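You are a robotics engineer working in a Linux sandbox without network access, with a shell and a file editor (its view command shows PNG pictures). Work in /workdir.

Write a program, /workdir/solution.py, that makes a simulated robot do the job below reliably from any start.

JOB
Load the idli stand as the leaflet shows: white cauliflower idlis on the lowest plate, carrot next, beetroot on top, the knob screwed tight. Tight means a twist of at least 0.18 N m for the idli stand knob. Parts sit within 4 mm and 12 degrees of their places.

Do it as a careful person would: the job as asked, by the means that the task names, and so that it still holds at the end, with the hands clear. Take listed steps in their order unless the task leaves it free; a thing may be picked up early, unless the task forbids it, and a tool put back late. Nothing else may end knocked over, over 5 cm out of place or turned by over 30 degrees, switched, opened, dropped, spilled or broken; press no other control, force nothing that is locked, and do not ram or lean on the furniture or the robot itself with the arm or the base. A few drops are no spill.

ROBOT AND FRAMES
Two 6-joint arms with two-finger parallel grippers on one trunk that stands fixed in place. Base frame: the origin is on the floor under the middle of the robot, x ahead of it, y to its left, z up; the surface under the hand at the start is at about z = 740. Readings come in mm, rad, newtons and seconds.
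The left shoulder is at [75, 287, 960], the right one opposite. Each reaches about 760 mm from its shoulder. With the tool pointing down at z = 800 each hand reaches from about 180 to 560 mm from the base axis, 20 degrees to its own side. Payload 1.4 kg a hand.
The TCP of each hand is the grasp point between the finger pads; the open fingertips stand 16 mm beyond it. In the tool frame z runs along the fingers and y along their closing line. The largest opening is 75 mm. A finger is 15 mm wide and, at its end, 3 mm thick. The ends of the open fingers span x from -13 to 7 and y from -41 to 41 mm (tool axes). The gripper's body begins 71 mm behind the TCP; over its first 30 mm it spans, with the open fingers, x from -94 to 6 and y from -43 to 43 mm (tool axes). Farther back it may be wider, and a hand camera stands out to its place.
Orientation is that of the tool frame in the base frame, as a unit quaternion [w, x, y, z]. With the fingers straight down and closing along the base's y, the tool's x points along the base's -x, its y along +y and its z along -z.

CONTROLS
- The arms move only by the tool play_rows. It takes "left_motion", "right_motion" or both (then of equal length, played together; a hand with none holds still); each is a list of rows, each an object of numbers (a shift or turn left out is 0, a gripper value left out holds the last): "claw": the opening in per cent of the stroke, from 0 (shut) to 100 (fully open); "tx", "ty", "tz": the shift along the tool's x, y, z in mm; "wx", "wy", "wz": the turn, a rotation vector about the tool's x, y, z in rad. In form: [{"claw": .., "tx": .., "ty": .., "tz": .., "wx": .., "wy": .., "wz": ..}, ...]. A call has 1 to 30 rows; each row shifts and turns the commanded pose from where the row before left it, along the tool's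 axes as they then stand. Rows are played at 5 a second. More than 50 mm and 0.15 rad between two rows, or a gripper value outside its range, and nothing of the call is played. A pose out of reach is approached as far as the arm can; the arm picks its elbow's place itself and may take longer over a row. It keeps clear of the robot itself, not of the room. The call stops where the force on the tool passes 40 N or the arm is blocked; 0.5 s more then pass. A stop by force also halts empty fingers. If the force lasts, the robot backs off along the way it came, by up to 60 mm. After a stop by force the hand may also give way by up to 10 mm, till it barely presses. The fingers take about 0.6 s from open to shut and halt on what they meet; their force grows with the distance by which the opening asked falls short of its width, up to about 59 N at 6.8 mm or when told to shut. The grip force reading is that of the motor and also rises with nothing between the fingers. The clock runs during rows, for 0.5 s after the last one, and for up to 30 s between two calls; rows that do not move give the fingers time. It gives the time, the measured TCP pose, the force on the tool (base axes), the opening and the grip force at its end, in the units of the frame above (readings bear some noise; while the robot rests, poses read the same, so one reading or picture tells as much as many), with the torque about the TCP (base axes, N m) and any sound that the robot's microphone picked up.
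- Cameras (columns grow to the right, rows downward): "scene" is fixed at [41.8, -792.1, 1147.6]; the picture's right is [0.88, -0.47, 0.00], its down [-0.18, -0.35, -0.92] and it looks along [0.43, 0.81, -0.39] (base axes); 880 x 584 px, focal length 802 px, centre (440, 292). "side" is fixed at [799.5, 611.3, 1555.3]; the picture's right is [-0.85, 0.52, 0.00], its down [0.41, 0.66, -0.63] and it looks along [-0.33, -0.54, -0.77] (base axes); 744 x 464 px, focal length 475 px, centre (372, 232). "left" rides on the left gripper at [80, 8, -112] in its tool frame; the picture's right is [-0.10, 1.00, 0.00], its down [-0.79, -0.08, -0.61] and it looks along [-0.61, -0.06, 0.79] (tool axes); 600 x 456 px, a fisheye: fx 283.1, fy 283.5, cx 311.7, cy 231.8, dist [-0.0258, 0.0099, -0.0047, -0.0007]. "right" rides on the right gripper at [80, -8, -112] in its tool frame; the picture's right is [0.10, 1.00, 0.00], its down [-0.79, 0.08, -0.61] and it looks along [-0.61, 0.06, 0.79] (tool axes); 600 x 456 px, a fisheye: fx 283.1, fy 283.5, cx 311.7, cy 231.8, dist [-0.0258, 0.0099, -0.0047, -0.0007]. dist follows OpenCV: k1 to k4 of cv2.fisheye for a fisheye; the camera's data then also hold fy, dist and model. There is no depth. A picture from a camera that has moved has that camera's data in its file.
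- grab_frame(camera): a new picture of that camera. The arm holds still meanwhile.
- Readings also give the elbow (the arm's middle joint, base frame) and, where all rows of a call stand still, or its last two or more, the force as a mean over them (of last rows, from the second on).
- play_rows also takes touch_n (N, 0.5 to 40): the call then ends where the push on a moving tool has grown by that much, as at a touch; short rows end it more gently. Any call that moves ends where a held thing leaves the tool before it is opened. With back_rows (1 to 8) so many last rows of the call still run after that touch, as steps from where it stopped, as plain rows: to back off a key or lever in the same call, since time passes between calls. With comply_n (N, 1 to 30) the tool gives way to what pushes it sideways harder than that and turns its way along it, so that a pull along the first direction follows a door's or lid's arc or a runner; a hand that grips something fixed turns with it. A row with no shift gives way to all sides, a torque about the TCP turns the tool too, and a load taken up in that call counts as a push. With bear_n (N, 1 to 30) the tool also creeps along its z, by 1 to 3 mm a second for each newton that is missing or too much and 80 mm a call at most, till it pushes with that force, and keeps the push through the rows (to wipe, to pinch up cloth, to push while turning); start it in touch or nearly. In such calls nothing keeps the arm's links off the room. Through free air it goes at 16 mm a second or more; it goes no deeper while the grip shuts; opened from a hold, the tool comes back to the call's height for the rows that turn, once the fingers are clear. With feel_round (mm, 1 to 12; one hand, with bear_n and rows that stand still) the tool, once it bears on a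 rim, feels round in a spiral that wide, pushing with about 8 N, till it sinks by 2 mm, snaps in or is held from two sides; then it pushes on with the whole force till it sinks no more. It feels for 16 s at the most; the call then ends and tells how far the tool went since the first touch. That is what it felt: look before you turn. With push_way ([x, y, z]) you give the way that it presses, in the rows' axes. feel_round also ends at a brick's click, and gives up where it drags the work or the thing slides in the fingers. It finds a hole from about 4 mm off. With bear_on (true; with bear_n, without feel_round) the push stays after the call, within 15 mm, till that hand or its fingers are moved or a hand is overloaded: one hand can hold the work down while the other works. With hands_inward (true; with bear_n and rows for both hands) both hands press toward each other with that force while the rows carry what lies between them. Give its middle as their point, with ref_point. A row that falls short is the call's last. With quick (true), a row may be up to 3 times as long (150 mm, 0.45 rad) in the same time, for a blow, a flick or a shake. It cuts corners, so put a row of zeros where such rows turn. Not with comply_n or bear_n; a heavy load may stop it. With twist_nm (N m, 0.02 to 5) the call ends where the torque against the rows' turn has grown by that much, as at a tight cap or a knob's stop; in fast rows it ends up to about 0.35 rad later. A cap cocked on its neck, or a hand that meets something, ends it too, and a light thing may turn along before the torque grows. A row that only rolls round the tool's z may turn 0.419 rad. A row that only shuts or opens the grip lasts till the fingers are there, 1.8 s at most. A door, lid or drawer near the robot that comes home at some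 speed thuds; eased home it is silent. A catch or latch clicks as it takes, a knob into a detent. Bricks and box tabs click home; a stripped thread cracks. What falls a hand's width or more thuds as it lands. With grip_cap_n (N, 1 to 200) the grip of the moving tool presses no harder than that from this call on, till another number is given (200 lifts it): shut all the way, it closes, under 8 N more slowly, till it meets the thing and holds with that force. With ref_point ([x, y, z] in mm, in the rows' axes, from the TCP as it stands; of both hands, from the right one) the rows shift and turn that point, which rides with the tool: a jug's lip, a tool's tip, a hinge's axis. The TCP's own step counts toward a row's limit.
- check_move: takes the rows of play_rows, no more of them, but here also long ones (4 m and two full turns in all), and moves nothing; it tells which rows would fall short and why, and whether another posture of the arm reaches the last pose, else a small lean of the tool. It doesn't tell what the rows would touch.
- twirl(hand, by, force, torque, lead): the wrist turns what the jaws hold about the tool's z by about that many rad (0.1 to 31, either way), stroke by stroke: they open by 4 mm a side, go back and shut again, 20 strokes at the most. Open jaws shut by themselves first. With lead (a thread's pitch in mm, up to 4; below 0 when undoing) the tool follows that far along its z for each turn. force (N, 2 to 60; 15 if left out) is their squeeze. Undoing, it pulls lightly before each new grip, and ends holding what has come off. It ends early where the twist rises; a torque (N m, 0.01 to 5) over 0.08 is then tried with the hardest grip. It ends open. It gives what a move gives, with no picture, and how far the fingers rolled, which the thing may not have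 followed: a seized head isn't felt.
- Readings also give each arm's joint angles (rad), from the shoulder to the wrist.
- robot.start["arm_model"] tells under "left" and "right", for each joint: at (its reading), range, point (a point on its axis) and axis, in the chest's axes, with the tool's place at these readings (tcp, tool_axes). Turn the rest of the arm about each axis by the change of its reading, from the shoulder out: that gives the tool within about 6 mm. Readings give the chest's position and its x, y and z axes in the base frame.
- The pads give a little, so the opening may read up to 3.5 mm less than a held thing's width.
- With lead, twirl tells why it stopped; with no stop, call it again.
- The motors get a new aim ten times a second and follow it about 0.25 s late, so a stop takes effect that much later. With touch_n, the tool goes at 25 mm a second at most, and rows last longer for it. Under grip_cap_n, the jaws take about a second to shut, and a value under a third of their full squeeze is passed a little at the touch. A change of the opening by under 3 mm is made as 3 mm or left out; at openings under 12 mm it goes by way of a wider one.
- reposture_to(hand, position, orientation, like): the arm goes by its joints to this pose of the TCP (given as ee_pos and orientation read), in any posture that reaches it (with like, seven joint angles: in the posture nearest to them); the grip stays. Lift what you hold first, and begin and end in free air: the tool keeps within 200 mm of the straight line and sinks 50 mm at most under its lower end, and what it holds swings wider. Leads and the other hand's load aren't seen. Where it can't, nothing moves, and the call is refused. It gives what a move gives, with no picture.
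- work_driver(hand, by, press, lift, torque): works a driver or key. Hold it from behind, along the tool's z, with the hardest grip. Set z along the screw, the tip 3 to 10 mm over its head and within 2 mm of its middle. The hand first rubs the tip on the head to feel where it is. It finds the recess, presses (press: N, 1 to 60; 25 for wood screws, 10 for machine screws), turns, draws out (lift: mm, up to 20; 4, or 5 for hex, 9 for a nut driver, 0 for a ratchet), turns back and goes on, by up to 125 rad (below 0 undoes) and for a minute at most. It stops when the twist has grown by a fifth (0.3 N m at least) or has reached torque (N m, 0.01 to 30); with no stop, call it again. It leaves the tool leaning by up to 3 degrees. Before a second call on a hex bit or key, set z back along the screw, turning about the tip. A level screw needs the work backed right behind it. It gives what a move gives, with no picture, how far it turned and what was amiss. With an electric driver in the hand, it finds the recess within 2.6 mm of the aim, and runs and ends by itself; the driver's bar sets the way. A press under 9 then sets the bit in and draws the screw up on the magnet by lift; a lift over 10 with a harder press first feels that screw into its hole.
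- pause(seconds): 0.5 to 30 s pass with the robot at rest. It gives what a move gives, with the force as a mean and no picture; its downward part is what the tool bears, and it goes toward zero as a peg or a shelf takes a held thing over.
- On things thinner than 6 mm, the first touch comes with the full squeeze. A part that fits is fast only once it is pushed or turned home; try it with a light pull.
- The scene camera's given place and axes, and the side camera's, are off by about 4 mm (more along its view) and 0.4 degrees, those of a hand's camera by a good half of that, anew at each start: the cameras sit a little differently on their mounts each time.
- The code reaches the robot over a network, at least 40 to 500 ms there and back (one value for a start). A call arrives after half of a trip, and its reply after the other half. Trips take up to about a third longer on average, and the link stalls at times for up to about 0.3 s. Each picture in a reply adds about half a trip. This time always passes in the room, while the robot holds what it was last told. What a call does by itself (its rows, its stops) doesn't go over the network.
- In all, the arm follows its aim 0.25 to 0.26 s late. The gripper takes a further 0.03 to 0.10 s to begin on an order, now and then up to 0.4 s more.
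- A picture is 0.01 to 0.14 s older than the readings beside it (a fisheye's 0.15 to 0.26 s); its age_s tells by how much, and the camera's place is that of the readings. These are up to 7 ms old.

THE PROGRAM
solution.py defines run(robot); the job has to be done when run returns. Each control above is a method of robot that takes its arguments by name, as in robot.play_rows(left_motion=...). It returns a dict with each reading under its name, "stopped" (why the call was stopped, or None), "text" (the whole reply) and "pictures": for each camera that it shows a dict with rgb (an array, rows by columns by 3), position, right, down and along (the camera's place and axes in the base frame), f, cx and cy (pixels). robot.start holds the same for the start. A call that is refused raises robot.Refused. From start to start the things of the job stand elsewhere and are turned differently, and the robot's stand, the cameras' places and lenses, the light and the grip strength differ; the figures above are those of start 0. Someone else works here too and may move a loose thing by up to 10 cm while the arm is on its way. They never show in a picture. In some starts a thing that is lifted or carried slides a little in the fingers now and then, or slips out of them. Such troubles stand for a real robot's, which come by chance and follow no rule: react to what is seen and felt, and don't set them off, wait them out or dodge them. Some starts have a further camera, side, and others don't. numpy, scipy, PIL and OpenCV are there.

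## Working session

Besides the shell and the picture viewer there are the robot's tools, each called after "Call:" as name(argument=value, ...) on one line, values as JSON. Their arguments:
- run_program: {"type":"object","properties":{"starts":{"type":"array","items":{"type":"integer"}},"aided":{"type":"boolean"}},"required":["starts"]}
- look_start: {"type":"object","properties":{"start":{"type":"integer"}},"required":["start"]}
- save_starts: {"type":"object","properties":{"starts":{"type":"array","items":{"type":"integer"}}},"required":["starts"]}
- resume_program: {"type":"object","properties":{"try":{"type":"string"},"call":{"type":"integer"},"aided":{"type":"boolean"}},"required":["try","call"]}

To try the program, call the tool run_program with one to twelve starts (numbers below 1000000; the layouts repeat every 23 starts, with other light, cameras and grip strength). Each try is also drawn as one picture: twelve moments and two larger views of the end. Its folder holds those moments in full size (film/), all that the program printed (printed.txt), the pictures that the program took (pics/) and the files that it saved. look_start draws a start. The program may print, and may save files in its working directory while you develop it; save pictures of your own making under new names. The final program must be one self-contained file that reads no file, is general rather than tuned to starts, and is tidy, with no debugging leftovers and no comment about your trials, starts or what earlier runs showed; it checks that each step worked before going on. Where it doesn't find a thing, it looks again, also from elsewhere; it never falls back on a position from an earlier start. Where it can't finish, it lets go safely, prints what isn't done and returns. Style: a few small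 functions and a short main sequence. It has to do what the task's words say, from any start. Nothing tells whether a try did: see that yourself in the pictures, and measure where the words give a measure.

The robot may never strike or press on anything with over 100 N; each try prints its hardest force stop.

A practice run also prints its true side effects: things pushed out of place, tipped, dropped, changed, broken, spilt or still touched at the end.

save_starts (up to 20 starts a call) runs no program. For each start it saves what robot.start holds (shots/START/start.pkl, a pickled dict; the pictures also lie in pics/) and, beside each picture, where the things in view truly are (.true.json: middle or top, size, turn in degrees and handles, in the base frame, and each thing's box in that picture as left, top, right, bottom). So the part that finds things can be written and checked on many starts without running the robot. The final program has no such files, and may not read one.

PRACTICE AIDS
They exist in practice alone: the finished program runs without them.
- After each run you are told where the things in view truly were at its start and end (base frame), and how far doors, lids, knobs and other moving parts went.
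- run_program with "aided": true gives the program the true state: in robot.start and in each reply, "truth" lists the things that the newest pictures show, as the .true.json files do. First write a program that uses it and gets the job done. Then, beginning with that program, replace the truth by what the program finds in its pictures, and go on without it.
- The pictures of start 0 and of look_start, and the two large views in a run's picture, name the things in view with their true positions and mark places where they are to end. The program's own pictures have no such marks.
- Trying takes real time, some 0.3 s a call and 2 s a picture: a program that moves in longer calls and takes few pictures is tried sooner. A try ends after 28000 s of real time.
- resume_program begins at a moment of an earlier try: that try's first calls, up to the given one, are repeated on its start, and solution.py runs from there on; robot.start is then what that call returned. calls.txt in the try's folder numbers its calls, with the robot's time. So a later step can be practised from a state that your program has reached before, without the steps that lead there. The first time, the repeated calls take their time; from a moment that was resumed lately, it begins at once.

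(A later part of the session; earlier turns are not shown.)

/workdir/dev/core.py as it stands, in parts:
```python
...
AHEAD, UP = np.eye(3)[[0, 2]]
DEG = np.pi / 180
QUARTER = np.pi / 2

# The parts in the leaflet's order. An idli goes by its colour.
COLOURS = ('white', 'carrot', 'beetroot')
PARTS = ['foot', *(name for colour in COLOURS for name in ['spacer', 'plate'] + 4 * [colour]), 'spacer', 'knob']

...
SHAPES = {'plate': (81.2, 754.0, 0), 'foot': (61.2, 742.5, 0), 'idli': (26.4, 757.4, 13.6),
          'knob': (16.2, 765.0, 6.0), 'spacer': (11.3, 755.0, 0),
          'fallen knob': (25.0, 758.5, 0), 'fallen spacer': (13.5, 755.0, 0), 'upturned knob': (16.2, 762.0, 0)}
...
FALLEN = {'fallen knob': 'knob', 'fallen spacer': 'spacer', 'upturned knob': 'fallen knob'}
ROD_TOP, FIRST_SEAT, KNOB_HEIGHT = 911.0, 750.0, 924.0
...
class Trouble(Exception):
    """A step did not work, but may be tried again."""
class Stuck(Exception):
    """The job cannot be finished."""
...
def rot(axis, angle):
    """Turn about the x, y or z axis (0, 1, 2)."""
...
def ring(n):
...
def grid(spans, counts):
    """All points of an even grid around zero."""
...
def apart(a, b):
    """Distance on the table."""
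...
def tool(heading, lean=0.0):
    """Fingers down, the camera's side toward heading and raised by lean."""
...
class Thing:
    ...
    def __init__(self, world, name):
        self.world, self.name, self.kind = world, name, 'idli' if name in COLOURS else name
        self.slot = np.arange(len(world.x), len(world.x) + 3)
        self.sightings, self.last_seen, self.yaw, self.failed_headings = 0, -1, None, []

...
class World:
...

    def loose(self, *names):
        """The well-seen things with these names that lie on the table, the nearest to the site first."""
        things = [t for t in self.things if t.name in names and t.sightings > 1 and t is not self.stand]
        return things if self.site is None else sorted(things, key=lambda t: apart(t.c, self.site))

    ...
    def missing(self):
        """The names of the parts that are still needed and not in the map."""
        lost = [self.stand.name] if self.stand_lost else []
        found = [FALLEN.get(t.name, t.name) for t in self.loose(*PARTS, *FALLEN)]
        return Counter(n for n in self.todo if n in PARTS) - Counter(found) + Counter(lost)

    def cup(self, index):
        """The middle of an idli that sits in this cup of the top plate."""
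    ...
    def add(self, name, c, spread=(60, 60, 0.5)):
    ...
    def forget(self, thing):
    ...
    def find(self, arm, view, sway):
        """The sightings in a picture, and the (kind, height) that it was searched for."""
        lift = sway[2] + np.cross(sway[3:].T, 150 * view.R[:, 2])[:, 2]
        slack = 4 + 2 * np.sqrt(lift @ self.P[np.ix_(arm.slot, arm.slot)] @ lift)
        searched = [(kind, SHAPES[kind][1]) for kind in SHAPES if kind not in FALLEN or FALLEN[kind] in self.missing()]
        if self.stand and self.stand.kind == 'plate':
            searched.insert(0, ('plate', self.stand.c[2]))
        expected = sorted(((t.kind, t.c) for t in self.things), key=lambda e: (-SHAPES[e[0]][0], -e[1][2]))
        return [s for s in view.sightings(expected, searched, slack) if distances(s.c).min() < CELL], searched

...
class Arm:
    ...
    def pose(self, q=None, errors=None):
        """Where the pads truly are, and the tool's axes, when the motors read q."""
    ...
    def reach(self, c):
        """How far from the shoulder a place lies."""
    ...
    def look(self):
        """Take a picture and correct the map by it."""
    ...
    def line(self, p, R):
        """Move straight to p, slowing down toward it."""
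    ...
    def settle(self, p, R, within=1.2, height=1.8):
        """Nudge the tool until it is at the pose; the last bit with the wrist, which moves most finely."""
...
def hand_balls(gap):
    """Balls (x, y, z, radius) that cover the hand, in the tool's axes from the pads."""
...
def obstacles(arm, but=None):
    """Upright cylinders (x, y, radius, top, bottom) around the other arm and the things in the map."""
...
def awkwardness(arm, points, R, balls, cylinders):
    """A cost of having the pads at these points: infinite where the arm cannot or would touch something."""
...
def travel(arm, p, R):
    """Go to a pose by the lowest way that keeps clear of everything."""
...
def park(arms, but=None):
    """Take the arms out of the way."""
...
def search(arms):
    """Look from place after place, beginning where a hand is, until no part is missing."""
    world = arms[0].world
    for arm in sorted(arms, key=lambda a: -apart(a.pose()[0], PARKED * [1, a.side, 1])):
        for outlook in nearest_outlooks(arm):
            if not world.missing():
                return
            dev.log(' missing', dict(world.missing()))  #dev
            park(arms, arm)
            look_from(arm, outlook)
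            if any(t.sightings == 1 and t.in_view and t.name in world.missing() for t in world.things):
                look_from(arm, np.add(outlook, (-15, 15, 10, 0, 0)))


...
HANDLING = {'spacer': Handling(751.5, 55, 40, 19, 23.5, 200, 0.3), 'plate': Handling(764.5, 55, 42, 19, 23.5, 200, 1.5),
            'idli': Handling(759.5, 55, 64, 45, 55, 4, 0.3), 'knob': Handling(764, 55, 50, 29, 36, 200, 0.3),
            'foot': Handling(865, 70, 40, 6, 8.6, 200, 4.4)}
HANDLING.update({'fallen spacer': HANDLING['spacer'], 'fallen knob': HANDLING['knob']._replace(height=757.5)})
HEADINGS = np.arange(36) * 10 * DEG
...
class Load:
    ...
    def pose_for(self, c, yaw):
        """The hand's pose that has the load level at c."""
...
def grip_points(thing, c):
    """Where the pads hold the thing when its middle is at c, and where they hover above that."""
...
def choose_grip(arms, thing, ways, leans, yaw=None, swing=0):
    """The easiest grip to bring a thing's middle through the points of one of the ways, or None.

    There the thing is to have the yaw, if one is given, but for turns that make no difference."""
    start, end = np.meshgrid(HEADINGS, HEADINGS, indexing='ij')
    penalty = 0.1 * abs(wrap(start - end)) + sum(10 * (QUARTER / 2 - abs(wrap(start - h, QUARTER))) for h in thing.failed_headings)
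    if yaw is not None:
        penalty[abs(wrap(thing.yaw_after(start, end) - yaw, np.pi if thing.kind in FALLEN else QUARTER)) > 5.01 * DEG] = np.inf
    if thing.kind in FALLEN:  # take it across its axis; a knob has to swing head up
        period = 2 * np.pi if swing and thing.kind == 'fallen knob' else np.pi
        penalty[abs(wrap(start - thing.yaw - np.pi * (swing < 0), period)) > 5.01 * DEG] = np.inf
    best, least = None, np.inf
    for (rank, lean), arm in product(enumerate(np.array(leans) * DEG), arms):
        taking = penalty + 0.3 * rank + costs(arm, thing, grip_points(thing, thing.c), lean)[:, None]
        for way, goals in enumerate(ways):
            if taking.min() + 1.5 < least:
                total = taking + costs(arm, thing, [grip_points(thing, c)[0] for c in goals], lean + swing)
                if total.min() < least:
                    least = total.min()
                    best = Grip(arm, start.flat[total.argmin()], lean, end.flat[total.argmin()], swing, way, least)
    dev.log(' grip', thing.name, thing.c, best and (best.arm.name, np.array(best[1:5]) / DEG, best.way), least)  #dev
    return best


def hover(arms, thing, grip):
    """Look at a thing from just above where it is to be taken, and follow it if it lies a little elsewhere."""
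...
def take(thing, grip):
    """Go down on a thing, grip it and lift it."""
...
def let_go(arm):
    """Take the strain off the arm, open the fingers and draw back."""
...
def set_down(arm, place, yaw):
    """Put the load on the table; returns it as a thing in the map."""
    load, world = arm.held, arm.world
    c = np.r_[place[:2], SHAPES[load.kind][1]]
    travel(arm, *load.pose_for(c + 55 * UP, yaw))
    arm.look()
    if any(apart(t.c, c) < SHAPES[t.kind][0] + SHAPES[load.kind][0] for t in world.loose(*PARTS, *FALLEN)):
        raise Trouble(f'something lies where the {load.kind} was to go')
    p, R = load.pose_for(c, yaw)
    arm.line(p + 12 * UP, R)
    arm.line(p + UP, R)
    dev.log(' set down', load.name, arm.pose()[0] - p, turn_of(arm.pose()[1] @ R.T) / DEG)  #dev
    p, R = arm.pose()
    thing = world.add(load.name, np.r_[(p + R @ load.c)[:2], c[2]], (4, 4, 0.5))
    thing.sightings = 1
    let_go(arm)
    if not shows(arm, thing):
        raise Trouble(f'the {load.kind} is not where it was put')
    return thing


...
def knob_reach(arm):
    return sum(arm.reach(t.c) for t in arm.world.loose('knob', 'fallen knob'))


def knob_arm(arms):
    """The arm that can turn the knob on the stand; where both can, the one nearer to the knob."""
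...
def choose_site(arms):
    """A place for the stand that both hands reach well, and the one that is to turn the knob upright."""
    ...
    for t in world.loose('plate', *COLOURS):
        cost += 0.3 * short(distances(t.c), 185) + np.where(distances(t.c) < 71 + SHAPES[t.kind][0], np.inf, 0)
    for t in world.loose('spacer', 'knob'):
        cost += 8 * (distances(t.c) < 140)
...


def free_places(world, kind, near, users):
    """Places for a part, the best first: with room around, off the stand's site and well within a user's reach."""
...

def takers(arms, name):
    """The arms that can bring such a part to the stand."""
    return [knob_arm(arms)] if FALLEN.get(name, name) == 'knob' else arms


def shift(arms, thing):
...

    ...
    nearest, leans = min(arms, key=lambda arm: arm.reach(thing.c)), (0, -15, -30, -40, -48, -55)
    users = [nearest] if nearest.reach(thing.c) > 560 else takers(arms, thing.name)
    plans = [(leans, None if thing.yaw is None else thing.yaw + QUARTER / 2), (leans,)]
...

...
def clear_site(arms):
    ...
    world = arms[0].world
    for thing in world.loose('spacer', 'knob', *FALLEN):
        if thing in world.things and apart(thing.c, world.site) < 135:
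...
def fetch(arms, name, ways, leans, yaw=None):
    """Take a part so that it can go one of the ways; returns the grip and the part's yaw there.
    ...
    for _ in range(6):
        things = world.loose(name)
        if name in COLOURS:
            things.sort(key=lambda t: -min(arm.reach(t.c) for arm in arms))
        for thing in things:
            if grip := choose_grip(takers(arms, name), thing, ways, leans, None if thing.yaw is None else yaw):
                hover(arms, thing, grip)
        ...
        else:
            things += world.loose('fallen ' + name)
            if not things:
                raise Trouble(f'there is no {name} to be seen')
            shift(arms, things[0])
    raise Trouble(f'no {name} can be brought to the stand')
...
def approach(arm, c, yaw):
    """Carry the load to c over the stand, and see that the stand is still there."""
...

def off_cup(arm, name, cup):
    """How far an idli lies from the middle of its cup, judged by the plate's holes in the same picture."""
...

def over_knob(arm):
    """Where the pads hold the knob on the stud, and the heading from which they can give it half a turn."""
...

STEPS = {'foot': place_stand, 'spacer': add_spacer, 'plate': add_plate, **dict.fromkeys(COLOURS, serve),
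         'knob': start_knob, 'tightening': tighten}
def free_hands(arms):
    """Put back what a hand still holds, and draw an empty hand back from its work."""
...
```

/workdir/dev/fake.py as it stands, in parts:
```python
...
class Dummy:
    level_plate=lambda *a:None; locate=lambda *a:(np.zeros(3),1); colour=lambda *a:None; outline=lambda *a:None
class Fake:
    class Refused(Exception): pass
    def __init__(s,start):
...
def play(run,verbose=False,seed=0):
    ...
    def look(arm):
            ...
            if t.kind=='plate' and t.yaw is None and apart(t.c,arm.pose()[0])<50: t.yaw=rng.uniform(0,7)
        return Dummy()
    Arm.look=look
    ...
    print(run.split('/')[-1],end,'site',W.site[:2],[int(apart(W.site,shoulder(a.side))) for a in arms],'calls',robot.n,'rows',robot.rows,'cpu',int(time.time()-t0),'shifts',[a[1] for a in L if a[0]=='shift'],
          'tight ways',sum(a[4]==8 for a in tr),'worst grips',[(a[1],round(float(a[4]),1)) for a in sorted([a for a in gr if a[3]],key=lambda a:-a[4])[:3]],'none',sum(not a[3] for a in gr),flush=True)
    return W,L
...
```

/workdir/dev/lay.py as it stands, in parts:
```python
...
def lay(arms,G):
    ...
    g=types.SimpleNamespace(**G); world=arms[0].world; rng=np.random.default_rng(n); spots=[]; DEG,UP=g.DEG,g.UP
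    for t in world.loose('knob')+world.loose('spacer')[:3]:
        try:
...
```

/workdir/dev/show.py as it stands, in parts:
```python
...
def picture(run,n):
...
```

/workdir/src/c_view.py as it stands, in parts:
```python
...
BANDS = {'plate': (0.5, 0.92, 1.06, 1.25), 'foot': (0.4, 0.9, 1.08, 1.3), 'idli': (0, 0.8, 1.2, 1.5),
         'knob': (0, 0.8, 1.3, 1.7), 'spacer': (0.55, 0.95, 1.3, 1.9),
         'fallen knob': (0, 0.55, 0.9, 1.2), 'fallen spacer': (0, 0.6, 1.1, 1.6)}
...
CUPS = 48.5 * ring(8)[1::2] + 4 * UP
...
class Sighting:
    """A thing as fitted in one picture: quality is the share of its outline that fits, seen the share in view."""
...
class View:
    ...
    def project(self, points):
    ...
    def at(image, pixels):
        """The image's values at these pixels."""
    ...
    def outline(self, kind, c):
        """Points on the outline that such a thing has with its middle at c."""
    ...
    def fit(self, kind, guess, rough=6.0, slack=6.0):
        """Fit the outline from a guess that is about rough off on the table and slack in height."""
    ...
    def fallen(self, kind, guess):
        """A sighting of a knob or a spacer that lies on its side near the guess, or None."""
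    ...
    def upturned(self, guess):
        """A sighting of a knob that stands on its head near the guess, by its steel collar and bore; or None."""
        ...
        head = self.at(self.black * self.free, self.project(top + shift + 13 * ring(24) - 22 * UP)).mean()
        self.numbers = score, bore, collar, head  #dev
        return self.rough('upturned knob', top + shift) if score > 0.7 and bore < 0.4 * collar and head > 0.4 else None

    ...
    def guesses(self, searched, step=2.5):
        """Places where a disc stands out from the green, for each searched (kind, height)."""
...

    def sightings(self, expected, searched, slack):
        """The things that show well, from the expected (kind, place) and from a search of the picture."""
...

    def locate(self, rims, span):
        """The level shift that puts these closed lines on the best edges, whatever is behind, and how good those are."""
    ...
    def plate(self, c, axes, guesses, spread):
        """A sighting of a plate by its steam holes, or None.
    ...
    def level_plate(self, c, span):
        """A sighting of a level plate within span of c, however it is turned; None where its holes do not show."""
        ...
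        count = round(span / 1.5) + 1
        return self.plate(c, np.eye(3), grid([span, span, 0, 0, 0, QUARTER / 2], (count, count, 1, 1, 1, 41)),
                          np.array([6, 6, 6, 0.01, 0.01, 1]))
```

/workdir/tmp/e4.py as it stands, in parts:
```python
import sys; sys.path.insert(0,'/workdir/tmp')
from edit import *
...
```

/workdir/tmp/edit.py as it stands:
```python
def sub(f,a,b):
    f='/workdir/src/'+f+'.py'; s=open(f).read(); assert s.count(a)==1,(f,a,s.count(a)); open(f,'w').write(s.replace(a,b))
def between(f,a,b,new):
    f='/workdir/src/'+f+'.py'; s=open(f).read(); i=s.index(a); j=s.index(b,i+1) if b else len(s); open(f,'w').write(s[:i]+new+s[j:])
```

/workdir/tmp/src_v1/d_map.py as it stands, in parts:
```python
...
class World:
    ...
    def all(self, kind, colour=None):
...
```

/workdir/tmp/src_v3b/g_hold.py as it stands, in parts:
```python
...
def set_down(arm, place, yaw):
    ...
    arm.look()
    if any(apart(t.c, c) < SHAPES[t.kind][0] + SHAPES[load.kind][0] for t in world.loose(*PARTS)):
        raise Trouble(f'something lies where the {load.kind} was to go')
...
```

```bash
cd /workdir && cat > tmp/e5.py <<'E'
import sys; sys.path.insert(0,'/workdir/tmp')
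from edit import *
sub('c_view',"score > 0.7 and bore < 0.4 * collar and head > 0.4 else None","score > 0.77 and bore < 0.3 * collar and head > 0.55 else None")
sub('c_view',"        self.numbers = score, bore, collar, head  #dev\n","")
sub('a_head',"""# The parts in the leaflet's order. An idli goes by its colour.""","""# The parts in the leaflet's order. The idlis, four to a plate, go by their colour.""")
sub('a_head',"for name in ['spacer', 'plate'] + 4 * [colour]), 'spacer', 'knob']","for name in ('spacer', 'plate', colour)), 'spacer', 'knob']")
between('c_view',"    def sightings(self, expected","    def locate(",'''    def sighting(self, kind, guess, expected, slack):
        """The thing at a guess, if it shows well; one that is expected there may be half hidden."""
        radius, _, half = SHAPES[kind]
        if kind in ('knob', 'upturned knob') and ((s := self.upturned(guess)) or kind in FALLEN):
            return s
        s = self.fallen(kind, guess) if kind in FALLEN else self.fit(kind, guess, 4 + 0.08 * radius, slack)
        if s and (s.quality < 0.7 or s.seen < 0.5):
            s = s if expected and s.quality > 0.55 and s.seen > 0.3 and apart(s.c, guess) < 6 else None
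        if kind == 'plate':
            s = self.level_plate(s.c if s else guess, 1.5 if s else 7.5) or s
        if not s or abs(s.c[2] - guess[2]) > 2.5 * slack:
            return None
        colour = self.colour(s.c + 0.6 * half * UP, 0.6 * radius)
        s.name = colour if kind == 'idli' else kind
        return s if colour in {'idli': COLOURS, 'knob': ('dark', 'white')}.get(kind, [colour]) else None

    def sightings(self, expected, searched, slack):
        """The things that show well, from the expected (kind, place) and from a search of the picture."""
        found = []
        for i, (kind, guess) in enumerate([*expected, *self.guesses(searched)]):
            known = any(apart(guess, s.c) < SHAPES[s.kind][0] for s in found)
            if not known and apart(guess, self.t) < 2.2 * (self.t[2] - guess[2]):
                found += filter(None, [self.sighting(kind, guess, i < len(expected), slack)])
        self.raw = found  #dev
        for s in found: s.t, s.R = self.t, self.R  #dev
        return found

''')
between('c_view',"""        return self.plate(c, np.eye(3), grid([span""",None,'''        return self.plate(c, np.eye(3), grid([span, span, 0, 0, 0, QUARTER / 2], (count, count, 1, 1, 1, 41)),
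                          np.array([6, 6, 6, 0.01, 0.01, 1]))

    def idli_in(self, cup, colour):
        """How far an idli of this colour lies from the middle of a cup, or None if the cup is empty."""
        shift, _ = self.locate([self.outline('idli', cup)], 12)
        top = cup + shift + 8 * UP
        grey = self.at(self.grey, self.project(top + np.multiply.outer([5, 10, 15, 19], ring(16))))
        smooth = grey.std() < 0.115 * grey.mean()  # bare steel is as pale as a white idli, but has holes
        dev.log('   cup', shift, _, self.colour(top), 100 * grey.std() / grey.mean())  #dev
        return shift if self.colour(top) == colour and (smooth or colour != 'white') else None


''')
sub('d_map',"""        self.world, self.name, self.kind = world, name, 'idli' if name in COLOURS else name
""","""        self.world, self.name, self.kind = world, name, 'idli' if name in COLOURS else name
        self.part = name.split()[-1]
""")
sub('d_map',"""    def loose(self, *names):
        \"\"\"The well-seen things with these names that lie on the table, the nearest to the site first.\"\"\"
        things = [t for t in self.things if t.name in names and t.sightings > 1 and t is not self.stand]
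""","""    def loose(self, *parts):
        \"\"\"The well-seen parts of these sorts that lie on the table, the nearest to the site first.\"\"\"
        things = [t for t in self.things if t.part in parts and t.sightings > 1 and t is not self.stand]
""")
sub('d_map',"""        lost = [self.stand.name] if self.stand_lost else []
        found = [FALLEN.get(t.name, t.name) for t in self.loose(*PARTS, *FALLEN)]
        return Counter(n for n in self.todo if n in PARTS) - Counter(found) + Counter(lost)
""","""        needed = [name for name in self.todo if name in PARTS for _ in range(4 if name in COLOURS else 1)]
        served = [name for name in self.todo[:1] if name in COLOURS] * len(self.filled)
        lost = [self.stand.name] if self.stand_lost else []
        return Counter(needed) - Counter(served + [t.part for t in self.loose(*PARTS)]) + Counter(lost)
""")
sub('d_map',"""        searched = [(kind, SHAPES[kind][1]) for kind in SHAPES if kind not in FALLEN or FALLEN[kind] in self.missing()]
""","""        kinds = [kind for kind in BANDS if kind not in FALLEN or FALLEN[kind] in self.missing()]
        searched = [(kind, SHAPES[kind][1]) for kind in kinds]
""")
sub('f_seek',"t.name in world.missing()","t.part in world.missing()")
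sub('g_hold',"""HANDLING.update({'fallen spacer': HANDLING['spacer'], 'fallen knob': HANDLING['knob']._replace(height=757.5)})""",
"""HANDLING.update({'fallen spacer': HANDLING['spacer'], 'fallen knob': HANDLING['knob']._replace(height=757.5),
                 'upturned knob': HANDLING['spacer']._replace(height=769, least=16)})""")
sub('g_hold',"    if thing.kind in FALLEN:  # take it across","    if thing.kind in FALLEN and thing.yaw is not None:  # take it across")
sub('g_hold',"for t in world.loose(*PARTS, *FALLEN)):","for t in world.loose(*PARTS)):")
sub('g_hold',"arm.world.loose('knob', 'fallen knob'))","arm.world.loose('knob'))")
sub('g_hold',"""def takers(arms, name):
    \"\"\"The arms that can bring such a part to the stand.\"\"\"
    return [knob_arm(arms)] if FALLEN.get(name, name) == 'knob' else arms
""","""def takers(arms, part):
    \"\"\"The arms that can bring such a part to the stand.\"\"\"
    return [knob_arm(arms)] if part == 'knob' else arms
""")
sub('g_hold',"takers(arms, thing.name)","takers(arms, thing.part)")
sub('g_hold',"world.loose('spacer', 'knob', *FALLEN):","world.loose('spacer', 'knob'):")
sub('g_hold',"""        things = world.loose(name)
        if name in COLOURS:
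            things.sort(key=lambda t: -min(arm.reach(t.c) for arm in arms))
        for thing in things:
""","""        things = sorted(world.loose(name), key=lambda t: t.kind in FALLEN)
        if not things:
            raise Trouble(f'there is no {name} to be seen')
        if name in COLOURS:
            things.sort(key=lambda t: -min(arm.reach(t.c) for arm in arms))
        for thing in (t for t in things if t.kind not in FALLEN):
""")
sub('g_hold',"""            things += world.loose('fallen ' + name)
            if not things:
                raise Trouble(f'there is no {name} to be seen')
""","")
between('h_job',"def off_cup(","def over_knob(",'''def way_into(world, cup):
    """The points that an idli's middle passes on its way into a cup, from the last one back."""
    c = world.cup(cup)
    return [c + 3 * UP, c + 35 * UP, np.r_[c[:2], ROD_TOP + 20]]


def put_in(arm, cup, yaw):
    """Set the idli in the hand into a cup of the top plate."""
    world = arm.world
    approach(arm, world.cup(cup) + 35 * UP, yaw)
    p, R = arm.held.pose_for(world.cup(cup), yaw)
    arm.line(p + 5 * UP, R)
    arm.settle(p + 3 * UP, R)
    world.filled.append(cup)
    let_go(arm)


def serve(arms, name):
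    """Bring an idli to one of the empty cups."""
    world = arms[0].world
    empty = [cup for cup in range(4) if cup not in world.filled]
    grip, yaw = fetch(arms, name, [way_into(world, cup) for cup in empty], (0, -10, 10, -20, -30, -40))
    put_in(grip.arm, empty[grip.way], yaw)


def overlooks(arms):
    """Three easy poses (arm, place, axes), each from another side, that put a camera high over the top plate."""
    c, found, chosen = arms[0].world.stand.c, [], []
    for arm, lean in product(arms, (10, 0, 20, -10, -20)):
        balls, cylinders = hand_balls(arm.gap), obstacles(arm)
        for R in (tool(heading, lean * DEG) for heading in HEADINGS[::2]):
            p = c - R @ [35, 0, max(115, ROD_TOP + 44 - c[2])]
            cost = awkwardness(arm, [p], R, balls, cylinders) + 0.06 * abs(lean - 10) + 0.003 * apart(arm.pose()[0], c)
            found.append((cost, arm, p, R))
    for cost, arm, p, R in sorted(found, key=lambda f: f[0]):
        if np.isfinite(cost) and all(R[:, 0] @ axes[:, 0] < 0.7 for _, _, axes in chosen):
            chosen.append((arm, p, R))
    return chosen[:3]


def look_into_cups(arms, name):
    """See which cups hold an idli, and tell for each how far that lies from the cup's middle."""
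    world, offsets = arms[0].world, None
    for arm, p, R in overlooks(arms):
        park(arms, arm)
        travel(arm, p, R)
        view = arm.look()
        dev.log(' overlook', arm.name, p, np.arccos(-R[2, 2]) / DEG)  #dev
        if plate := view.level_plate(world.stand.c, 3):
            cups = [min(plate.c + CUPS @ plate.axes.T, key=partial(apart, world.cup(cup))) for cup in range(4)]
            offsets = {cup: shift for cup, c in enumerate(cups) if (shift := view.idli_in(c, name)) is not None}
            if len(offsets) >= len(world.filled):
                break
    if offsets is None:
        raise Trouble('the top plate does not show from above')
    world.filled = list(offsets)
    return offsets


def set_right(arms, name, cup, offset):
    """Lift an idli that lies off the middle of its cup, and put it in again."""
    world = arms[0].world
    world.filled.remove(cup)
    idli = world.add(name, world.cup(cup) + offset + UP, (0.5, 0.5, 0.5))
    world.forget(idli)
    grip = choose_grip(arms, idli, [way_into(world, cup)], (0, -10, 10, -20, -30))
    if not grip:
        raise Trouble('an idli cannot be reached in its cup')
    park(arms, grip.arm)
    grip.arm.grip(HANDLING['idli'].opening)
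    travel(grip.arm, grip_points(idli, idli.c)[1], tool(grip.heading, grip.lean))
    grip.arm.look()
    take(world.add(name, world.cup(cup) + offset + UP), grip)
    put_in(grip.arm, cup, grip.end)


def fill_plate(arms, name):
    """Serve idlis until a look from above shows one in the middle of each cup."""
    world = arms[0].world
    if name in world.missing():  # it may have dropped into a cup
        look_into_cups(arms, name)
    for limit in (3, 3.3, 3.6, 4, 4.5, 5):
        while len(world.filled) < 4:
            serve(arms, name)
        offsets = look_into_cups(arms, name)
        if len(offsets) == 4:
            worst = max(offsets, key=lambda cup: np.linalg.norm(offsets[cup]))
            if np.linalg.norm(offsets[worst]) < limit:
                return
            set_right(arms, name, worst, offsets[worst])
    raise Trouble('the idlis do not sit in their cups')


''')
sub('h_job',"dict.fromkeys(COLOURS, serve)","dict.fromkeys(COLOURS, fill_plate)")
E
python3 tmp/e5.py && python3 dev/build.py && grep -n "loose(" src/*.py
```

```text
src/d_map.py:63:    def loose(self, *parts):
src/d_map.py:78:        return Counter(needed) - Counter(served + [t.part for t in self.loose(*PARTS)]) + Counter(lost)
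src/g_hold.py:144:    if any(apart(t.c, p) < 25 for t in [world.stand, *world.loose('foot')] if t):
src/g_hold.py:155:    if any(apart(t.c, c) < SHAPES[t.kind][0] + SHAPES[load.kind][0] for t in world.loose(*PARTS)):
src/g_hold.py:188:    return sum(arm.reach(t.c) for t in arm.world.loose('knob'))
src/g_hold.py:202:    for t in world.loose('plate', *COLOURS):
src/g_hold.py:204:    for t in world.loose('spacer', 'knob'):
src/g_hold.py:267:    for thing in world.loose('spacer', 'knob'):
src/g_hold.py:278:        things = sorted(world.loose(name), key=lambda t: t.kind in FALLEN)
src/h_job.py:10:    if not world.loose(name):
src/h_job.py:12:    stand = world.loose(name)[0]
```

```bash
cd /workdir && python3 - <<'E'
s=open('/workdir/dev/fake.py').read()
s=s.replace("    level_plate=lambda *a:None; locate=lambda *a:(np.zeros(3),1); colour=lambda *a:None; outline=lambda *a:None\n",
"""    def __init__(s,W): s.W=W
    def level_plate(s,c,span): return Sighting('plate',c,np.eye(3),axes=rot(2,s.W.stand.yaw))
    def idli_in(s,c,name):
        s.W.k=getattr(s.W,'k',0)+1
        return np.array([4.,1,0])*(s.W.k%8==2)
""").replace("return Dummy()","return Dummy(W)")
s=s.replace("'none',sum(not a[3] for a in gr),flush=True)","'none',sum(not a[3] for a in gr),'over',[(a[1][0],int(a[3])) for a in L if a[0]==' overlook'],flush=True)")
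open('/workdir/dev/fake.py','w').write(s)
E
(python3 dev/fake.py $(cd runs; ls -d 017_*) > tmp/r1.txt 2>&1 & python3 dev/fake.py 014_start14 014_start19 014_start21 014_start22 014_start15 014_start17 014_start20 013_start1 013_start10 013_start5 013_start7 013_start11 > tmp/r2.txt 2>&1; wait); cut -c1-330 tmp/r1.txt tmp/r2.txt
```

```text
017_start16 ok site [310.7  81.7] [332, 456] calls 396 rows 2427 cpu 26 shifts ['spacer', 'knob', 'spacer', 'spacer'] tight ways 4 worst grips [('white', 8.8), ('white', 8.3), ('white', 7.7)] none 0 over [('r', 10), ('l', 10), ('r', 10), ('l', 10), ('r', 19), ('l', 10)]
017_start18 ok site [322.2  77.9] [343, 459] calls 399 rows 2493 cpu 25 shifts ['spacer', 'spacer', 'spacer', 'knob'] tight ways 3 worst grips [('white', 10.1), ('white', 9.5), ('white', 9.3)] none 1 over [('l', 10), ('l', 10), ('l', 10), ('l', 10), ('l', 10), ('l', 10)]
017_start46 ok site [310.8  29.9] [368, 414] calls 392 rows 2508 cpu 26 shifts ['spacer', 'knob', 'spacer', 'spacer'] tight ways 4 worst grips [('white', 8.4), ('white', 8.0), ('white', 7.7)] none 0 over [('r', 10), ('l', 10), ('r', 10), ('l', 10), ('r', 10), ('l', 10)]
017_start47 ok site [318.8 -25.7] [415, 377] calls 366 rows 2304 cpu 24 shifts ['spacer', 'spacer'] tight ways 4 worst grips [('white', 9.1), ('beetroot', 8.4), ('white', 8.2)] none 1 over [('r', 10), ('r', 10), ('r', 10), ('r', 10), ('r', 10), ('r', 10)]
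missing {'beetroot': 1}
017_start48 ok site [326.8 -69.8] [456, 352] calls 316 rows 2037 cpu 19 shifts ['knob', 'spacer'] tight ways 4 worst grips [('white', 14.7), ('spacer', 9.2), ('carrot', 8.2)] none 2 over [('r', 10), ('r', 10), ('r', 10), ('r', 10), ('l', 19), ('l', 19)]
017_start49 ok site [310.3 -37.9] [420, 362] calls 384 rows 2466 cpu 25 shifts ['spacer', 'spacer', 'knob'] tight ways 6 worst grips [('white', 8.6), ('white', 8.0), ('beetroot', 7.7)] none 0 over [('r', 10), ('r', 10), ('r', 10), ('r', 10), ('r', 10), ('r', 10)]
missing {'beetroot': 1}
017_start52 ok site [322.6  25.9] [379, 418] calls 315 rows 1993 cpu 19 shifts ['spacer', 'spacer', 'knob'] tight ways 5 worst grips [('white', 8.8), ('white', 8.5), ('white', 8.0)] none 1 over [('l', 10), ('l', 10), ('l', 10), ('l', 10), ('l', 10), ('l', 10)]
017_start54 ok site [326.3  73.8] [349, 458] calls 381 rows 2489 cpu 24 shifts ['spacer', 'spacer', 'knob'] tight ways 4 worst grips [('white', 9.0), ('white', 8.6), ('beetroot', 7.7)] none 0 over [('l', 10), ('l', 10), ('r', 10), ('l', 10), ('l', 10), ('l', 10)]
017_start55 ok site [310.6   1.9] [389, 392] calls 390 rows 2407 cpu 26 shifts ['spacer', 'knob', 'spacer'] tight ways 5 worst grips [('white', 8.8), ('beetroot', 7.8), ('white', 7.8)] none 0 over [('r', 10), ('r', 10), ('r', 10), ('r', 10), ('r', 10), ('r', 10)]
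017_start56 ok site [346.4  57.6] [375, 458] calls 394 rows 2535 cpu 26 shifts ['spacer', 'spacer', 'spacer', 'knob'] tight ways 5 worst grips [('white', 9.0), ('white', 8.7), ('beetroot', 7.8)] none 1 over [('l', 10), ('l', 10), ('r', 10), ('l', 10), ('r', 19), ('l', 10)]
missing {'carrot': 1, 'beetroot': 1}
017_start58 ok site [310.1 -85.6] [459, 329] calls 290 rows 1922 cpu 17 shifts ['knob', 'spacer', 'spacer', 'spacer', 'spacer'] tight ways 5 worst grips [('white', 8.3), ('spacer', 7.6), ('spacer', 7.6)] none 0 over [('r', 10), ('r', 10), ('l', 10), ('l', 10), ('l', 10), ('l', 10)]
017_start59 ok site [318.7 -30. ] [419, 373] calls 373 rows 2327 cpu 23 shifts ['knob', 'spacer'] tight ways 5 worst grips [('white', 9.8), ('white', 8.7), ('carrot', 7.7)] none 0 over [('r', 10), ('l', 10), ('r', 10), ('r', 10), ('r', 10), ('r', 10)]
014_start14 ok site [318.7 -17.6] [409, 383] calls 394 rows 2523 cpu 25 shifts ['spacer', 'spacer', 'spacer', 'knob'] tight ways 5 worst grips [('plate', 10.8), ('white', 9.1), ('beetroot', 8.3)] none 1 over [('r', 10), ('r', 10), ('r', 10), ('r', 10), ('r', 19), ('r', 19)]
014_start19 ok site [310.6  10.1] [383, 398] calls 372 rows 2331 cpu 27 shifts ['spacer', 'spacer'] tight ways 4 worst grips [('spacer', 9.5), ('white', 9.1), ('beetroot', 8.5)] none 0 over [('r', 10), ('r', 10), ('r', 10), ('r', 10), ('r', 10), ('r', 10)]
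014_start21 ok site [307.9  88.4] [325, 460] calls 401 rows 2580 cpu 30 shifts ['spacer', 'spacer', 'spacer', 'knob'] tight ways 4 worst grips [('white', 15.1), ('carrot', 9.8), ('white', 9.7)] none 1 over [('r', 10), ('l', 10), ('r', 10), ('l', 10), ('r', 19), ('l', 10)]
014_start22 ok site [310.7 -13.9] [401, 380] calls 387 rows 2415 cpu 26 shifts ['spacer', 'spacer', 'spacer', 'knob'] tight ways 4 worst grips [('white', 8.9), ('white', 7.9), ('beetroot', 7.9)] none 1 over [('r', 10), ('r', 10), ('r', 10), ('r', 10), ('r', 10), ('r', 10)]
014_start15 ok site [322.3  77.7] [343, 459] calls 403 rows 2576 cpu 27 shifts ['spacer', 'knob', 'spacer', 'spacer'] tight ways 7 worst grips [('white', 8.9), ('white', 8.7), ('spacer', 7.7)] none 0 over [('l', 10), ('l', 10), ('r', 10), ('l', 10), ('r', 19), ('r', 19)]
014_start17 ok site [326.1 -73.6] [458, 349] calls 397 rows 2520 cpu 25 shifts ['spacer', 'spacer', 'knob', 'spacer'] tight ways 5 worst grips [('white', 8.6), ('spacer', 8.2), ('spacer', 7.7)] none 0 over [('r', 10), ('r', 10), ('r', 10), ('r', 10), ('r', 10), ('r', 10)]
014_start20 ok site [366.3 -41.9] [459, 400] calls 399 rows 2629 cpu 25 shifts ['spacer', 'knob', 'spacer', 'plate'] tight ways 5 worst grips [('spacer', 9.3), ('white', 9.0), ('beetroot', 8.2)] none 3 over [('r', 10), ('r', 10), ('r', 10), ('r', 10), ('r', 10), ('r', 10)]
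013_start1 ok site [318.8 -21.7] [412, 380] calls 366 rows 2300 cpu 25 shifts ['spacer', 'spacer'] tight ways 4 worst grips [('white', 9.1), ('beetroot', 8.4), ('white', 8.2)] none 1 over [('r', 10), ('r', 10), ('r', 10), ('r', 10), ('r', 10), ('r', 10)]
013_start10 ok site [350.3  53.7] [380, 457] calls 396 rows 2542 cpu 27 shifts ['spacer', 'spacer', 'spacer', 'knob'] tight ways 7 worst grips [('white', 9.0), ('white', 8.8), ('beetroot', 7.8)] none 1 over [('l', 10), ('l', 10), ('r', 10), ('l', 10), ('l', 10), ('l', 10)]
013_start5 ok site [362.4 -49.5] [462, 392] calls 379 rows 2484 cpu 25 shifts ['spacer', 'spacer', 'knob'] tight ways 4 worst grips [('white', 9.0), ('beetroot', 8.1), ('white', 8.1)] none 1 over [('r', 10), ('r', 10), ('r', 10), ('r', 10), ('r', 10), ('r', 10)]
013_start7 ok site [318.6 -37.6] [425, 368] calls 399 rows 2509 cpu 27 shifts ['spacer', 'spacer', 'spacer', 'spacer', 'knob'] tight ways 4 worst grips [('plate', 9.6), ('white', 8.9), ('beetroot', 7.8)] none 5 over [('r', 10), ('r', 10), ('r', 10), ('r', 10), ('r', 10), ('r', 10)]
013_start11 ok site [310.9 -81.6] [456, 332] calls 389 rows 2463 cpu 24 shifts ['spacer', 'spacer', 'spacer', 'knob'] tight ways 3 worst grips [('white', 14.7), ('carrot', 8.3), ('spacer', 7.9)] none 1 over [('r', 10), ('r', 10), ('r', 10), ('r', 10), ('r', 10), ('r', 10)]
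```

```bash
cd /workdir && python3 - <<'E'
s=open('/workdir/dev/lay.py').read()
s=s.replace("for t in world.loose('knob')+world.loose('spacer')[:3]:","for t in world.loose('knob')+world.loose('spacer')[:3*(n<950)]:")
s+='''    if n<950: return
    def redo():
        for t in list(world.things):
            if t.part=='knob': world.forget(t)
        g.search(arms); dev.log('KNOBS',[(t.name,t.c) for t in world.loose('knob')])
    redo(); world.site=g.choose_site(arms)
    for t in world.loose('knob')[:1]:
        if t.kind!='fallen knob': break
        t.yaw+=np.pi
        for plan in (((38,33,25),None,-84*DEG),((-48,-52,-45),None,84*DEG)):
            for c in [t.c]+g.free_places(world,t.kind,t.c,arms):
                grip=g.choose_grip(arms,t,[[c,c+55*UP]],*plan)
                if grip: break
            if grip: break
        if not grip: dev.log('NO FLIP'); break
        arm=grip.arm; g.hover(arms,t,grip); g.take(t,grip)
        R=g.tool(grip.end,grip.lean+grip.swing); p=np.r_[c[:2],752.]
        g.travel(arm,p+55*UP,R); arm.line(p+10*UP,R); arm.line(p,R); g.let_go(arm); dev.log('FLIPPED',p)
        redo()
    if n>=975: return
    for _ in range(8):
        try:
            g.free_hands(arms); g.search(arms); t=world.loose('knob')[0]; dev.log('KNOB IS',t.name,t.c)
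            if t.kind=='knob': break
            g.shift(arms,t)
        except g.Trouble as e: dev.log('TROUBLE',e)
    raise g.Stuck('test over')
'''
open('/workdir/dev/lay.py','w').write(s)
E
python3 dev/build.py dev
```

```text
(no output)
```

Call:
run_program(starts=[950,955,961,968,60,65], aided=true)

```text
start 950: the program ran to its end; ended at 178 s after 102 calls; force stops 0; side effects: none; picture: runs/018_start950/film.png
truly, at the start (base frame, mm): idli stand foot middle [493.0, -74.0, 825.0], turned -88.0 degrees; spacer middle [594.0, -53.0, 748.0], turned -67.0 degrees; idli plate middle [368.0, 168.0, 754.0], turned -84.0 degrees; small cauliflower idli middle [338.0, -217.0, 757.0], turned -102.0 degrees; small cauliflower idli middle [411.0, -293.0, 757.0], turned 3.0 degrees; small cauliflower idli middle [408.0, -443.0, 757.0], turned -69.0 degrees; small cauliflower idli middle [483.0, -369.0, 757.0], turned 155.0 degrees; spacer middle [325.0, 41.0, 748.0], turned -39.0 degrees; idli plate middle [578.0, 134.0, 754.0], turned 5.0 degrees; small carrot idli middle [337.0, -292.0, 757.0], turned 156.0 degrees; small carrot idli middle [334.0, -442.0, 757.0], turned -159.0 degrees; small carrot idli middle [409.0, -368.0, 757.0], turned 100.0 degrees; small carrot idli middle [486.0, -219.0, 757.0], turned -42.0 degrees; spacer middle [380.0, 17.0, 748.0], turned -15.0 degrees; idli plate middle [470.0, 335.0, 754.0], turned -105.0 degrees; small beetroot idli middle [335.0, -367.0, 757.0], turned 75.0 degrees
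truly, at the end (base frame, mm): idli stand foot middle [404.0, -79.0, 825.0], turned -87.0 degrees; spacer middle [594.0, -53.0, 748.0], turned -67.0 degrees; idli plate middle [368.0, 168.0, 754.0], turned -84.0 degrees; small cauliflower idli middle [338.0, -217.0, 757.0], turned -102.0 degrees; small cauliflower idli middle [411.0, -293.0, 757.0], turned 3.0 degrees; small cauliflower idli middle [408.0, -443.0, 757.0], turned -69.0 degrees; small cauliflower idli middle [483.0, -369.0, 757.0], turned 155.0 degrees; spacer middle [325.0, 41.0, 748.0], turned -39.0 degrees; idli plate middle [578.0, 134.0, 754.0], turned 5.0 degrees; small carrot idli middle [337.0, -292.0, 757.0], turned 156.0 degrees; small carrot idli middle [334.0, -442.0, 757.0], turned -159.0 degrees; small carrot idli middle [409.0, -368.0, 757.0], turned 100.0 degrees; small carrot idli middle [486.0, -219.0, 757.0], turned -42.0 degrees; spacer middle [380.0, 17.0, 748.0], turned -15.0 degrees; idli plate middle [470.0, 335.0, 754.0], turned -105.0 degrees; small beetroot idli middle [335.0, -367.0, 757.0], turned 75.0 degrees
Stopped: test over. Not done: foot, spacer, plate, white, spacer, plate, carrot, spacer, plate, beetroot, spacer, knob, tightening

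start 955: the program ran to its end; ended at 173 s after 96 calls; force stops 0; side effects: none; picture: runs/018_start955/film.png
truly, at the start (base frame, mm): idli stand foot middle [541.0, -94.0, 825.0], turned 24.0 degrees; spacer middle [409.0, -57.0, 748.0], turned -133.0 degrees; idli plate middle [319.0, 103.0, 754.0], turned -74.0 degrees; small cauliflower idli middle [373.0, -281.0, 757.0], turned -97.0 degrees; small cauliflower idli middle [452.0, -352.0, 757.0], turned 8.0 degrees; small cauliflower idli middle [461.0, -501.0, 757.0], turned -65.0 degrees; small cauliflower idli middle [530.0, -422.0, 757.0], turned 160.0 degrees; spacer middle [406.0, -159.0, 748.0], turned -92.0 degrees; idli plate middle [519.0, 118.0, 754.0], turned -62.0 degrees; small carrot idli middle [378.0, -356.0, 757.0], turned 160.0 degrees; small carrot idli middle [387.0, -506.0, 757.0], turned -154.0 degrees; small carrot idli middle [456.0, -427.0, 757.0], turned 104.0 degrees; small carrot idli middle [521.0, -272.0, 757.0], turned -37.0 degrees; spacer middle [306.0, -119.0, 748.0], turned 172.0 degrees; idli plate middle [420.0, 285.0, 754.0], turned -105.0 degrees; small beetroot idli middle [382.0, -431.0, 757.0], turned 80.0 degrees
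truly, at the end (base frame, mm): idli stand foot middle [541.0, -94.0, 825.0], turned 24.0 degrees; spacer middle [409.0, -57.0, 748.0], turned -133.0 degrees; idli plate middle [319.0, 103.0, 754.0], turned -74.0 degrees; small cauliflower idli middle [373.0, -281.0, 757.0], turned -97.0 degrees; small cauliflower idli middle [452.0, -352.0, 757.0], turned 8.0 degrees; small cauliflower idli middle [461.0, -501.0, 757.0], turned -65.0 degrees; small cauliflower idli middle [530.0, -422.0, 757.0], turned 160.0 degrees; spacer middle [406.0, -159.0, 748.0], turned -92.0 degrees; idli plate middle [519.0, 118.0, 754.0], turned -62.0 degrees; small carrot idli middle [378.0, -356.0, 757.0], turned 160.0 degrees; small carrot idli middle [387.0, -506.0, 757.0], turned -154.0 degrees; small carrot idli middle [456.0, -427.0, 757.0], turned 104.0 degrees; small carrot idli middle [521.0, -272.0, 757.0], turned -37.0 degrees; spacer middle [306.0, -119.0, 748.0], turned 172.0 degrees; idli plate middle [420.0, 285.0, 754.0], turned -105.0 degrees; small beetroot idli middle [382.0, -431.0, 757.0], turned 80.0 degrees
Stopped: test over. Not done: foot, spacer, plate, white, spacer, plate, carrot, spacer, plate, beetroot, spacer, knob, tightening

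start 961: the program ran to its end; ended at 100 s after 55 calls; force stops 0; side effects: none; picture: runs/018_start961/film.png
truly, at the start (base frame, mm): idli stand foot middle [520.0, 17.0, 825.0], turned 108.0 degrees; spacer middle [324.0, 105.0, 748.0], turned 126.0 degrees; idli plate middle [375.0, 265.0, 754.0], turned -80.0 degrees; small cauliflower idli middle [396.0, -130.0, 757.0], turned -102.0 degrees; small cauliflower idli middle [468.0, -207.0, 757.0], turned 3.0 degrees; small cauliflower idli middle [463.0, -357.0, 757.0], turned -70.0 degrees; small cauliflower idli middle [539.0, -285.0, 757.0], turned 155.0 degrees; spacer middle [361.0, 10.0, 748.0], turned 59.0 degrees; idli plate middle [605.0, 301.0, 754.0], turned -87.0 degrees; small carrot idli middle [394.0, -205.0, 757.0], turned 155.0 degrees; small carrot idli middle [389.0, -355.0, 757.0], turned -159.0 degrees; small carrot idli middle [465.0, -282.0, 757.0], turned 99.0 degrees; small carrot idli middle [544.0, -135.0, 757.0], turned -43.0 degrees; spacer middle [315.0, -28.0, 748.0], turned -176.0 degrees; idli plate middle [470.0, 435.0, 754.0], turned -105.0 degrees; small beetroot idli middle [391.0, -280.0, 757.0], turned 75.0 degrees
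truly, at the end (base frame, mm): idli stand foot middle [520.0, 17.0, 825.0], turned 108.0 degrees; spacer middle [324.0, 105.0, 748.0], turned 126.0 degrees; idli plate middle [375.0, 265.0, 754.0], turned -80.0 degrees; small cauliflower idli middle [396.0, -130.0, 757.0], turned -102.0 degrees; small cauliflower idli middle [468.0, -207.0, 757.0], turned 3.0 degrees; small cauliflower idli middle [463.0, -357.0, 757.0], turned -70.0 degrees; small cauliflower idli middle [539.0, -285.0, 757.0], turned 155.0 degrees; spacer middle [361.0, 10.0, 748.0], turned 59.0 degrees; idli plate middle [605.0, 301.0, 754.0], turned -87.0 degrees; small carrot idli middle [394.0, -205.0, 757.0], turned 155.0 degrees; small carrot idli middle [389.0, -355.0, 757.0], turned -159.0 degrees; small carrot idli middle [465.0, -282.0, 757.0], turned 99.0 degrees; small carrot idli middle [544.0, -135.0, 757.0], turned -43.0 degrees; spacer middle [315.0, -28.0, 748.0], turned -176.0 degrees; idli plate middle [470.0, 435.0, 754.0], turned -105.0 degrees; small beetroot idli middle [391.0, -280.0, 757.0], turned 75.0 degrees
Stopped: test over. Not done: foot, spacer, plate, white, spacer, plate, carrot, spacer, plate, beetroot, spacer, knob, tightening

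start 968: the program ran to its end; ended at 351 s after 205 calls; force stops 0; side effects: none; picture: runs/018_start968/film.png
truly, at the start (base frame, mm): idli stand foot middle [458.0, -53.0, 825.0], turned -90.0 degrees; spacer middle [305.0, 288.0, 748.0], turned 6.0 degrees; idli plate middle [362.0, 137.0, 754.0], turned -80.0 degrees; small cauliflower idli middle [407.0, -245.0, 757.0], turned -100.0 degrees; small cauliflower idli middle [481.0, -319.0, 757.0], turned 5.0 degrees; small cauliflower idli middle [483.0, -469.0, 757.0], turned -67.0 degrees; small cauliflower idli middle [556.0, -394.0, 757.0], turned 157.0 degrees; spacer middle [626.0, -8.0, 748.0], turned 139.0 degrees; idli plate middle [578.0, 170.0, 754.0], turned -57.0 degrees; small carrot idli middle [407.0, -320.0, 757.0], turned 157.0 degrees; small carrot idli middle [409.0, -470.0, 757.0], turned -157.0 degrees; small carrot idli middle [482.0, -394.0, 757.0], turned 101.0 degrees; small carrot idli middle [555.0, -244.0, 757.0], turned -40.0 degrees; spacer middle [581.0, -68.0, 748.0], turned 68.0 degrees; idli plate middle [470.0, 335.0, 754.0], turned -105.0 degrees; small beetroot idli middle [408.0, -395.0, 757.0], turned 77.0 degrees
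truly, at the end (base frame, mm): idli stand foot middle [458.0, -53.0, 825.0], turned -90.0 degrees; spacer middle [305.0, 288.0, 748.0], turned 6.0 degrees; idli plate middle [362.0, 137.0, 754.0], turned -80.0 degrees; small cauliflower idli middle [407.0, -245.0, 757.0], turned -100.0 degrees; small cauliflower idli middle [481.0, -319.0, 757.0], turned 5.0 degrees; small cauliflower idli middle [483.0, -469.0, 757.0], turned -67.0 degrees; small cauliflower idli middle [556.0, -394.0, 757.0], turned 157.0 degrees; spacer middle [626.0, -8.0, 748.0], turned 139.0 degrees; idli plate middle [578.0, 170.0, 754.0], turned -57.0 degrees; small carrot idli middle [407.0, -320.0, 757.0], turned 157.0 degrees; small carrot idli middle [409.0, -470.0, 757.0], turned -157.0 degrees; small carrot idli middle [482.0, -394.0, 757.0], turned 101.0 degrees; small carrot idli middle [555.0, -244.0, 757.0], turned -40.0 degrees; spacer middle [581.0, -68.0, 748.0], turned 68.0 degrees; idli plate middle [470.0, 335.0, 754.0], turned -105.0 degrees; small beetroot idli middle [408.0, -395.0, 757.0], turned 77.0 degrees
Stopped: test over. Not done: foot, spacer, plate, white, spacer, plate, carrot, spacer, plate, beetroot, spacer, knob, tightening

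start 60: the program ran to its end; ended at 1400 s after 678 calls; force stops 0; side effects: none; picture: runs/018_start60/film.png
truly, at the start (base frame, mm): idli stand foot middle [564.0, -53.0, 825.0], turned 140.0 degrees; spacer middle [360.0, -63.0, 748.0], turned 165.0 degrees; idli plate middle [375.0, 165.0, 754.0], turned -80.0 degrees; small cauliflower idli middle [360.0, -231.0, 757.0], turned -104.0 degrees; small cauliflower idli middle [429.0, -311.0, 757.0], turned 1.0 degrees; small cauliflower idli middle [419.0, -461.0, 757.0], turned -72.0 degrees; small cauliflower idli middle [498.0, -391.0, 757.0], turned 153.0 degrees; spacer middle [403.0, -42.0, 748.0], turned 83.0 degrees; idli plate middle [603.0, 156.0, 754.0], turned -74.0 degrees; small carrot idli middle [355.0, -306.0, 757.0], turned 153.0 degrees; small carrot idli middle [345.0, -456.0, 757.0], turned -161.0 degrees; small carrot idli middle [424.0, -386.0, 757.0], turned 97.0 degrees; small carrot idli middle [508.0, -241.0, 757.0], turned -45.0 degrees; spacer middle [392.0, 28.0, 748.0], turned 2.0 degrees; idli plate middle [470.0, 335.0, 754.0], turned -105.0 degrees; small beetroot idli middle [350.0, -381.0, 757.0], turned 73.0 degrees
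truly, at the end (base frame, mm): idli stand foot middle [315.0, -33.0, 825.0], turned 103.0 degrees; spacer middle [315.0, -33.0, 846.0], turned 123.0 degrees; idli plate middle [315.0, -33.0, 780.0], turned -166.0 degrees; small cauliflower idli middle [340.0, 8.0, 784.0], turned -121.0 degrees; small cauliflower idli middle [273.0, -7.0, 784.0], turned 94.0 degrees; small cauliflower idli middle [357.0, -59.0, 784.0], turned -30.0 degrees; small cauliflower idli middle [289.0, -74.0, 784.0], turned 127.0 degrees; spacer middle [315.0, -34.0, 802.0], turned 98.0 degrees; idli plate middle [315.0, -33.0, 824.0], turned -167.0 degrees; small carrot idli middle [273.0, -8.0, 828.0], turned 166.0 degrees; small carrot idli middle [340.0, 8.0, 828.0], turned 172.0 degrees; small carrot idli middle [356.0, -59.0, 828.0], turned 60.0 degrees; small carrot idli middle [289.0, -74.0, 828.0], turned -82.0 degrees; spacer middle [315.0, -33.0, 890.0], turned -35.0 degrees; idli plate middle [315.0, -33.0, 868.0], turned -165.0 degrees; small beetroot idli middle [357.0, -59.0, 872.0], turned 41.0 degrees

start 65: the program ran to its end; ended at 1094 s after 672 calls; force stops 0; side effects: none; picture: runs/018_start65/film.png
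truly, at the start (base frame, mm): idli stand foot middle [449.0, 10.0, 825.0], turned -91.0 degrees; spacer middle [284.0, -14.0, 748.0], turned 174.0 degrees; idli plate middle [317.0, 200.0, 754.0], turned -80.0 degrees; small cauliflower idli middle [306.0, -180.0, 757.0], turned -97.0 degrees; small cauliflower idli middle [385.0, -250.0, 757.0], turned 8.0 degrees; small cauliflower idli middle [394.0, -400.0, 757.0], turned -65.0 degrees; small cauliflower idli middle [463.0, -320.0, 757.0], turned 160.0 degrees; spacer middle [323.0, -81.0, 748.0], turned -33.0 degrees; idli plate middle [535.0, 250.0, 754.0], turned -50.0 degrees; small carrot idli middle [311.0, -254.0, 757.0], turned 160.0 degrees; small carrot idli middle [320.0, -404.0, 757.0], turned -154.0 degrees; small carrot idli middle [389.0, -325.0, 757.0], turned 104.0 degrees; small carrot idli middle [454.0, -171.0, 757.0], turned -37.0 degrees; spacer middle [611.0, -133.0, 748.0], turned -81.0 degrees; idli plate middle [420.0, 385.0, 754.0], turned -105.0 degrees; small beetroot idli middle [315.0, -329.0, 757.0], turned 80.0 degrees
truly, at the end (base frame, mm): idli stand foot middle [306.0, 11.0, 825.0], turned -83.0 degrees; spacer middle [306.0, 11.0, 758.0], turned 131.0 degrees; idli plate middle [306.0, 11.0, 780.0], turned -83.0 degrees; small cauliflower idli middle [268.0, 42.0, 784.0], turned -21.0 degrees; small cauliflower idli middle [337.0, 49.0, 784.0], turned 114.0 degrees; small cauliflower idli middle [344.0, -19.0, 784.0], turned -38.0 degrees; small cauliflower idli middle [275.0, -27.0, 784.0], turned 115.0 degrees; spacer middle [305.0, 12.0, 890.0], turned -74.0 degrees; idli plate middle [306.0, 12.0, 824.0], turned 7.0 degrees; small carrot idli middle [266.0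, 41.0, 828.0], turned 175.0 degrees; small carrot idli middle [344.0, -18.0, 828.0], turned 113.0 degrees; small carrot idli middle [335.0, 50.0, 828.0], turned 81.0 degrees; small carrot idli middle [276.0, -27.0, 828.0], turned -177.0 degrees; spacer middle [305.0, 11.0, 846.0], turned -109.0 degrees; idli plate middle [306.0, 11.0, 868.0], turned -173.0 degrees; small beetroot idli middle [344.0, -18.0, 872.0], turned 36.0 degrees
foot: the fingers did not close squarely on the foot
```

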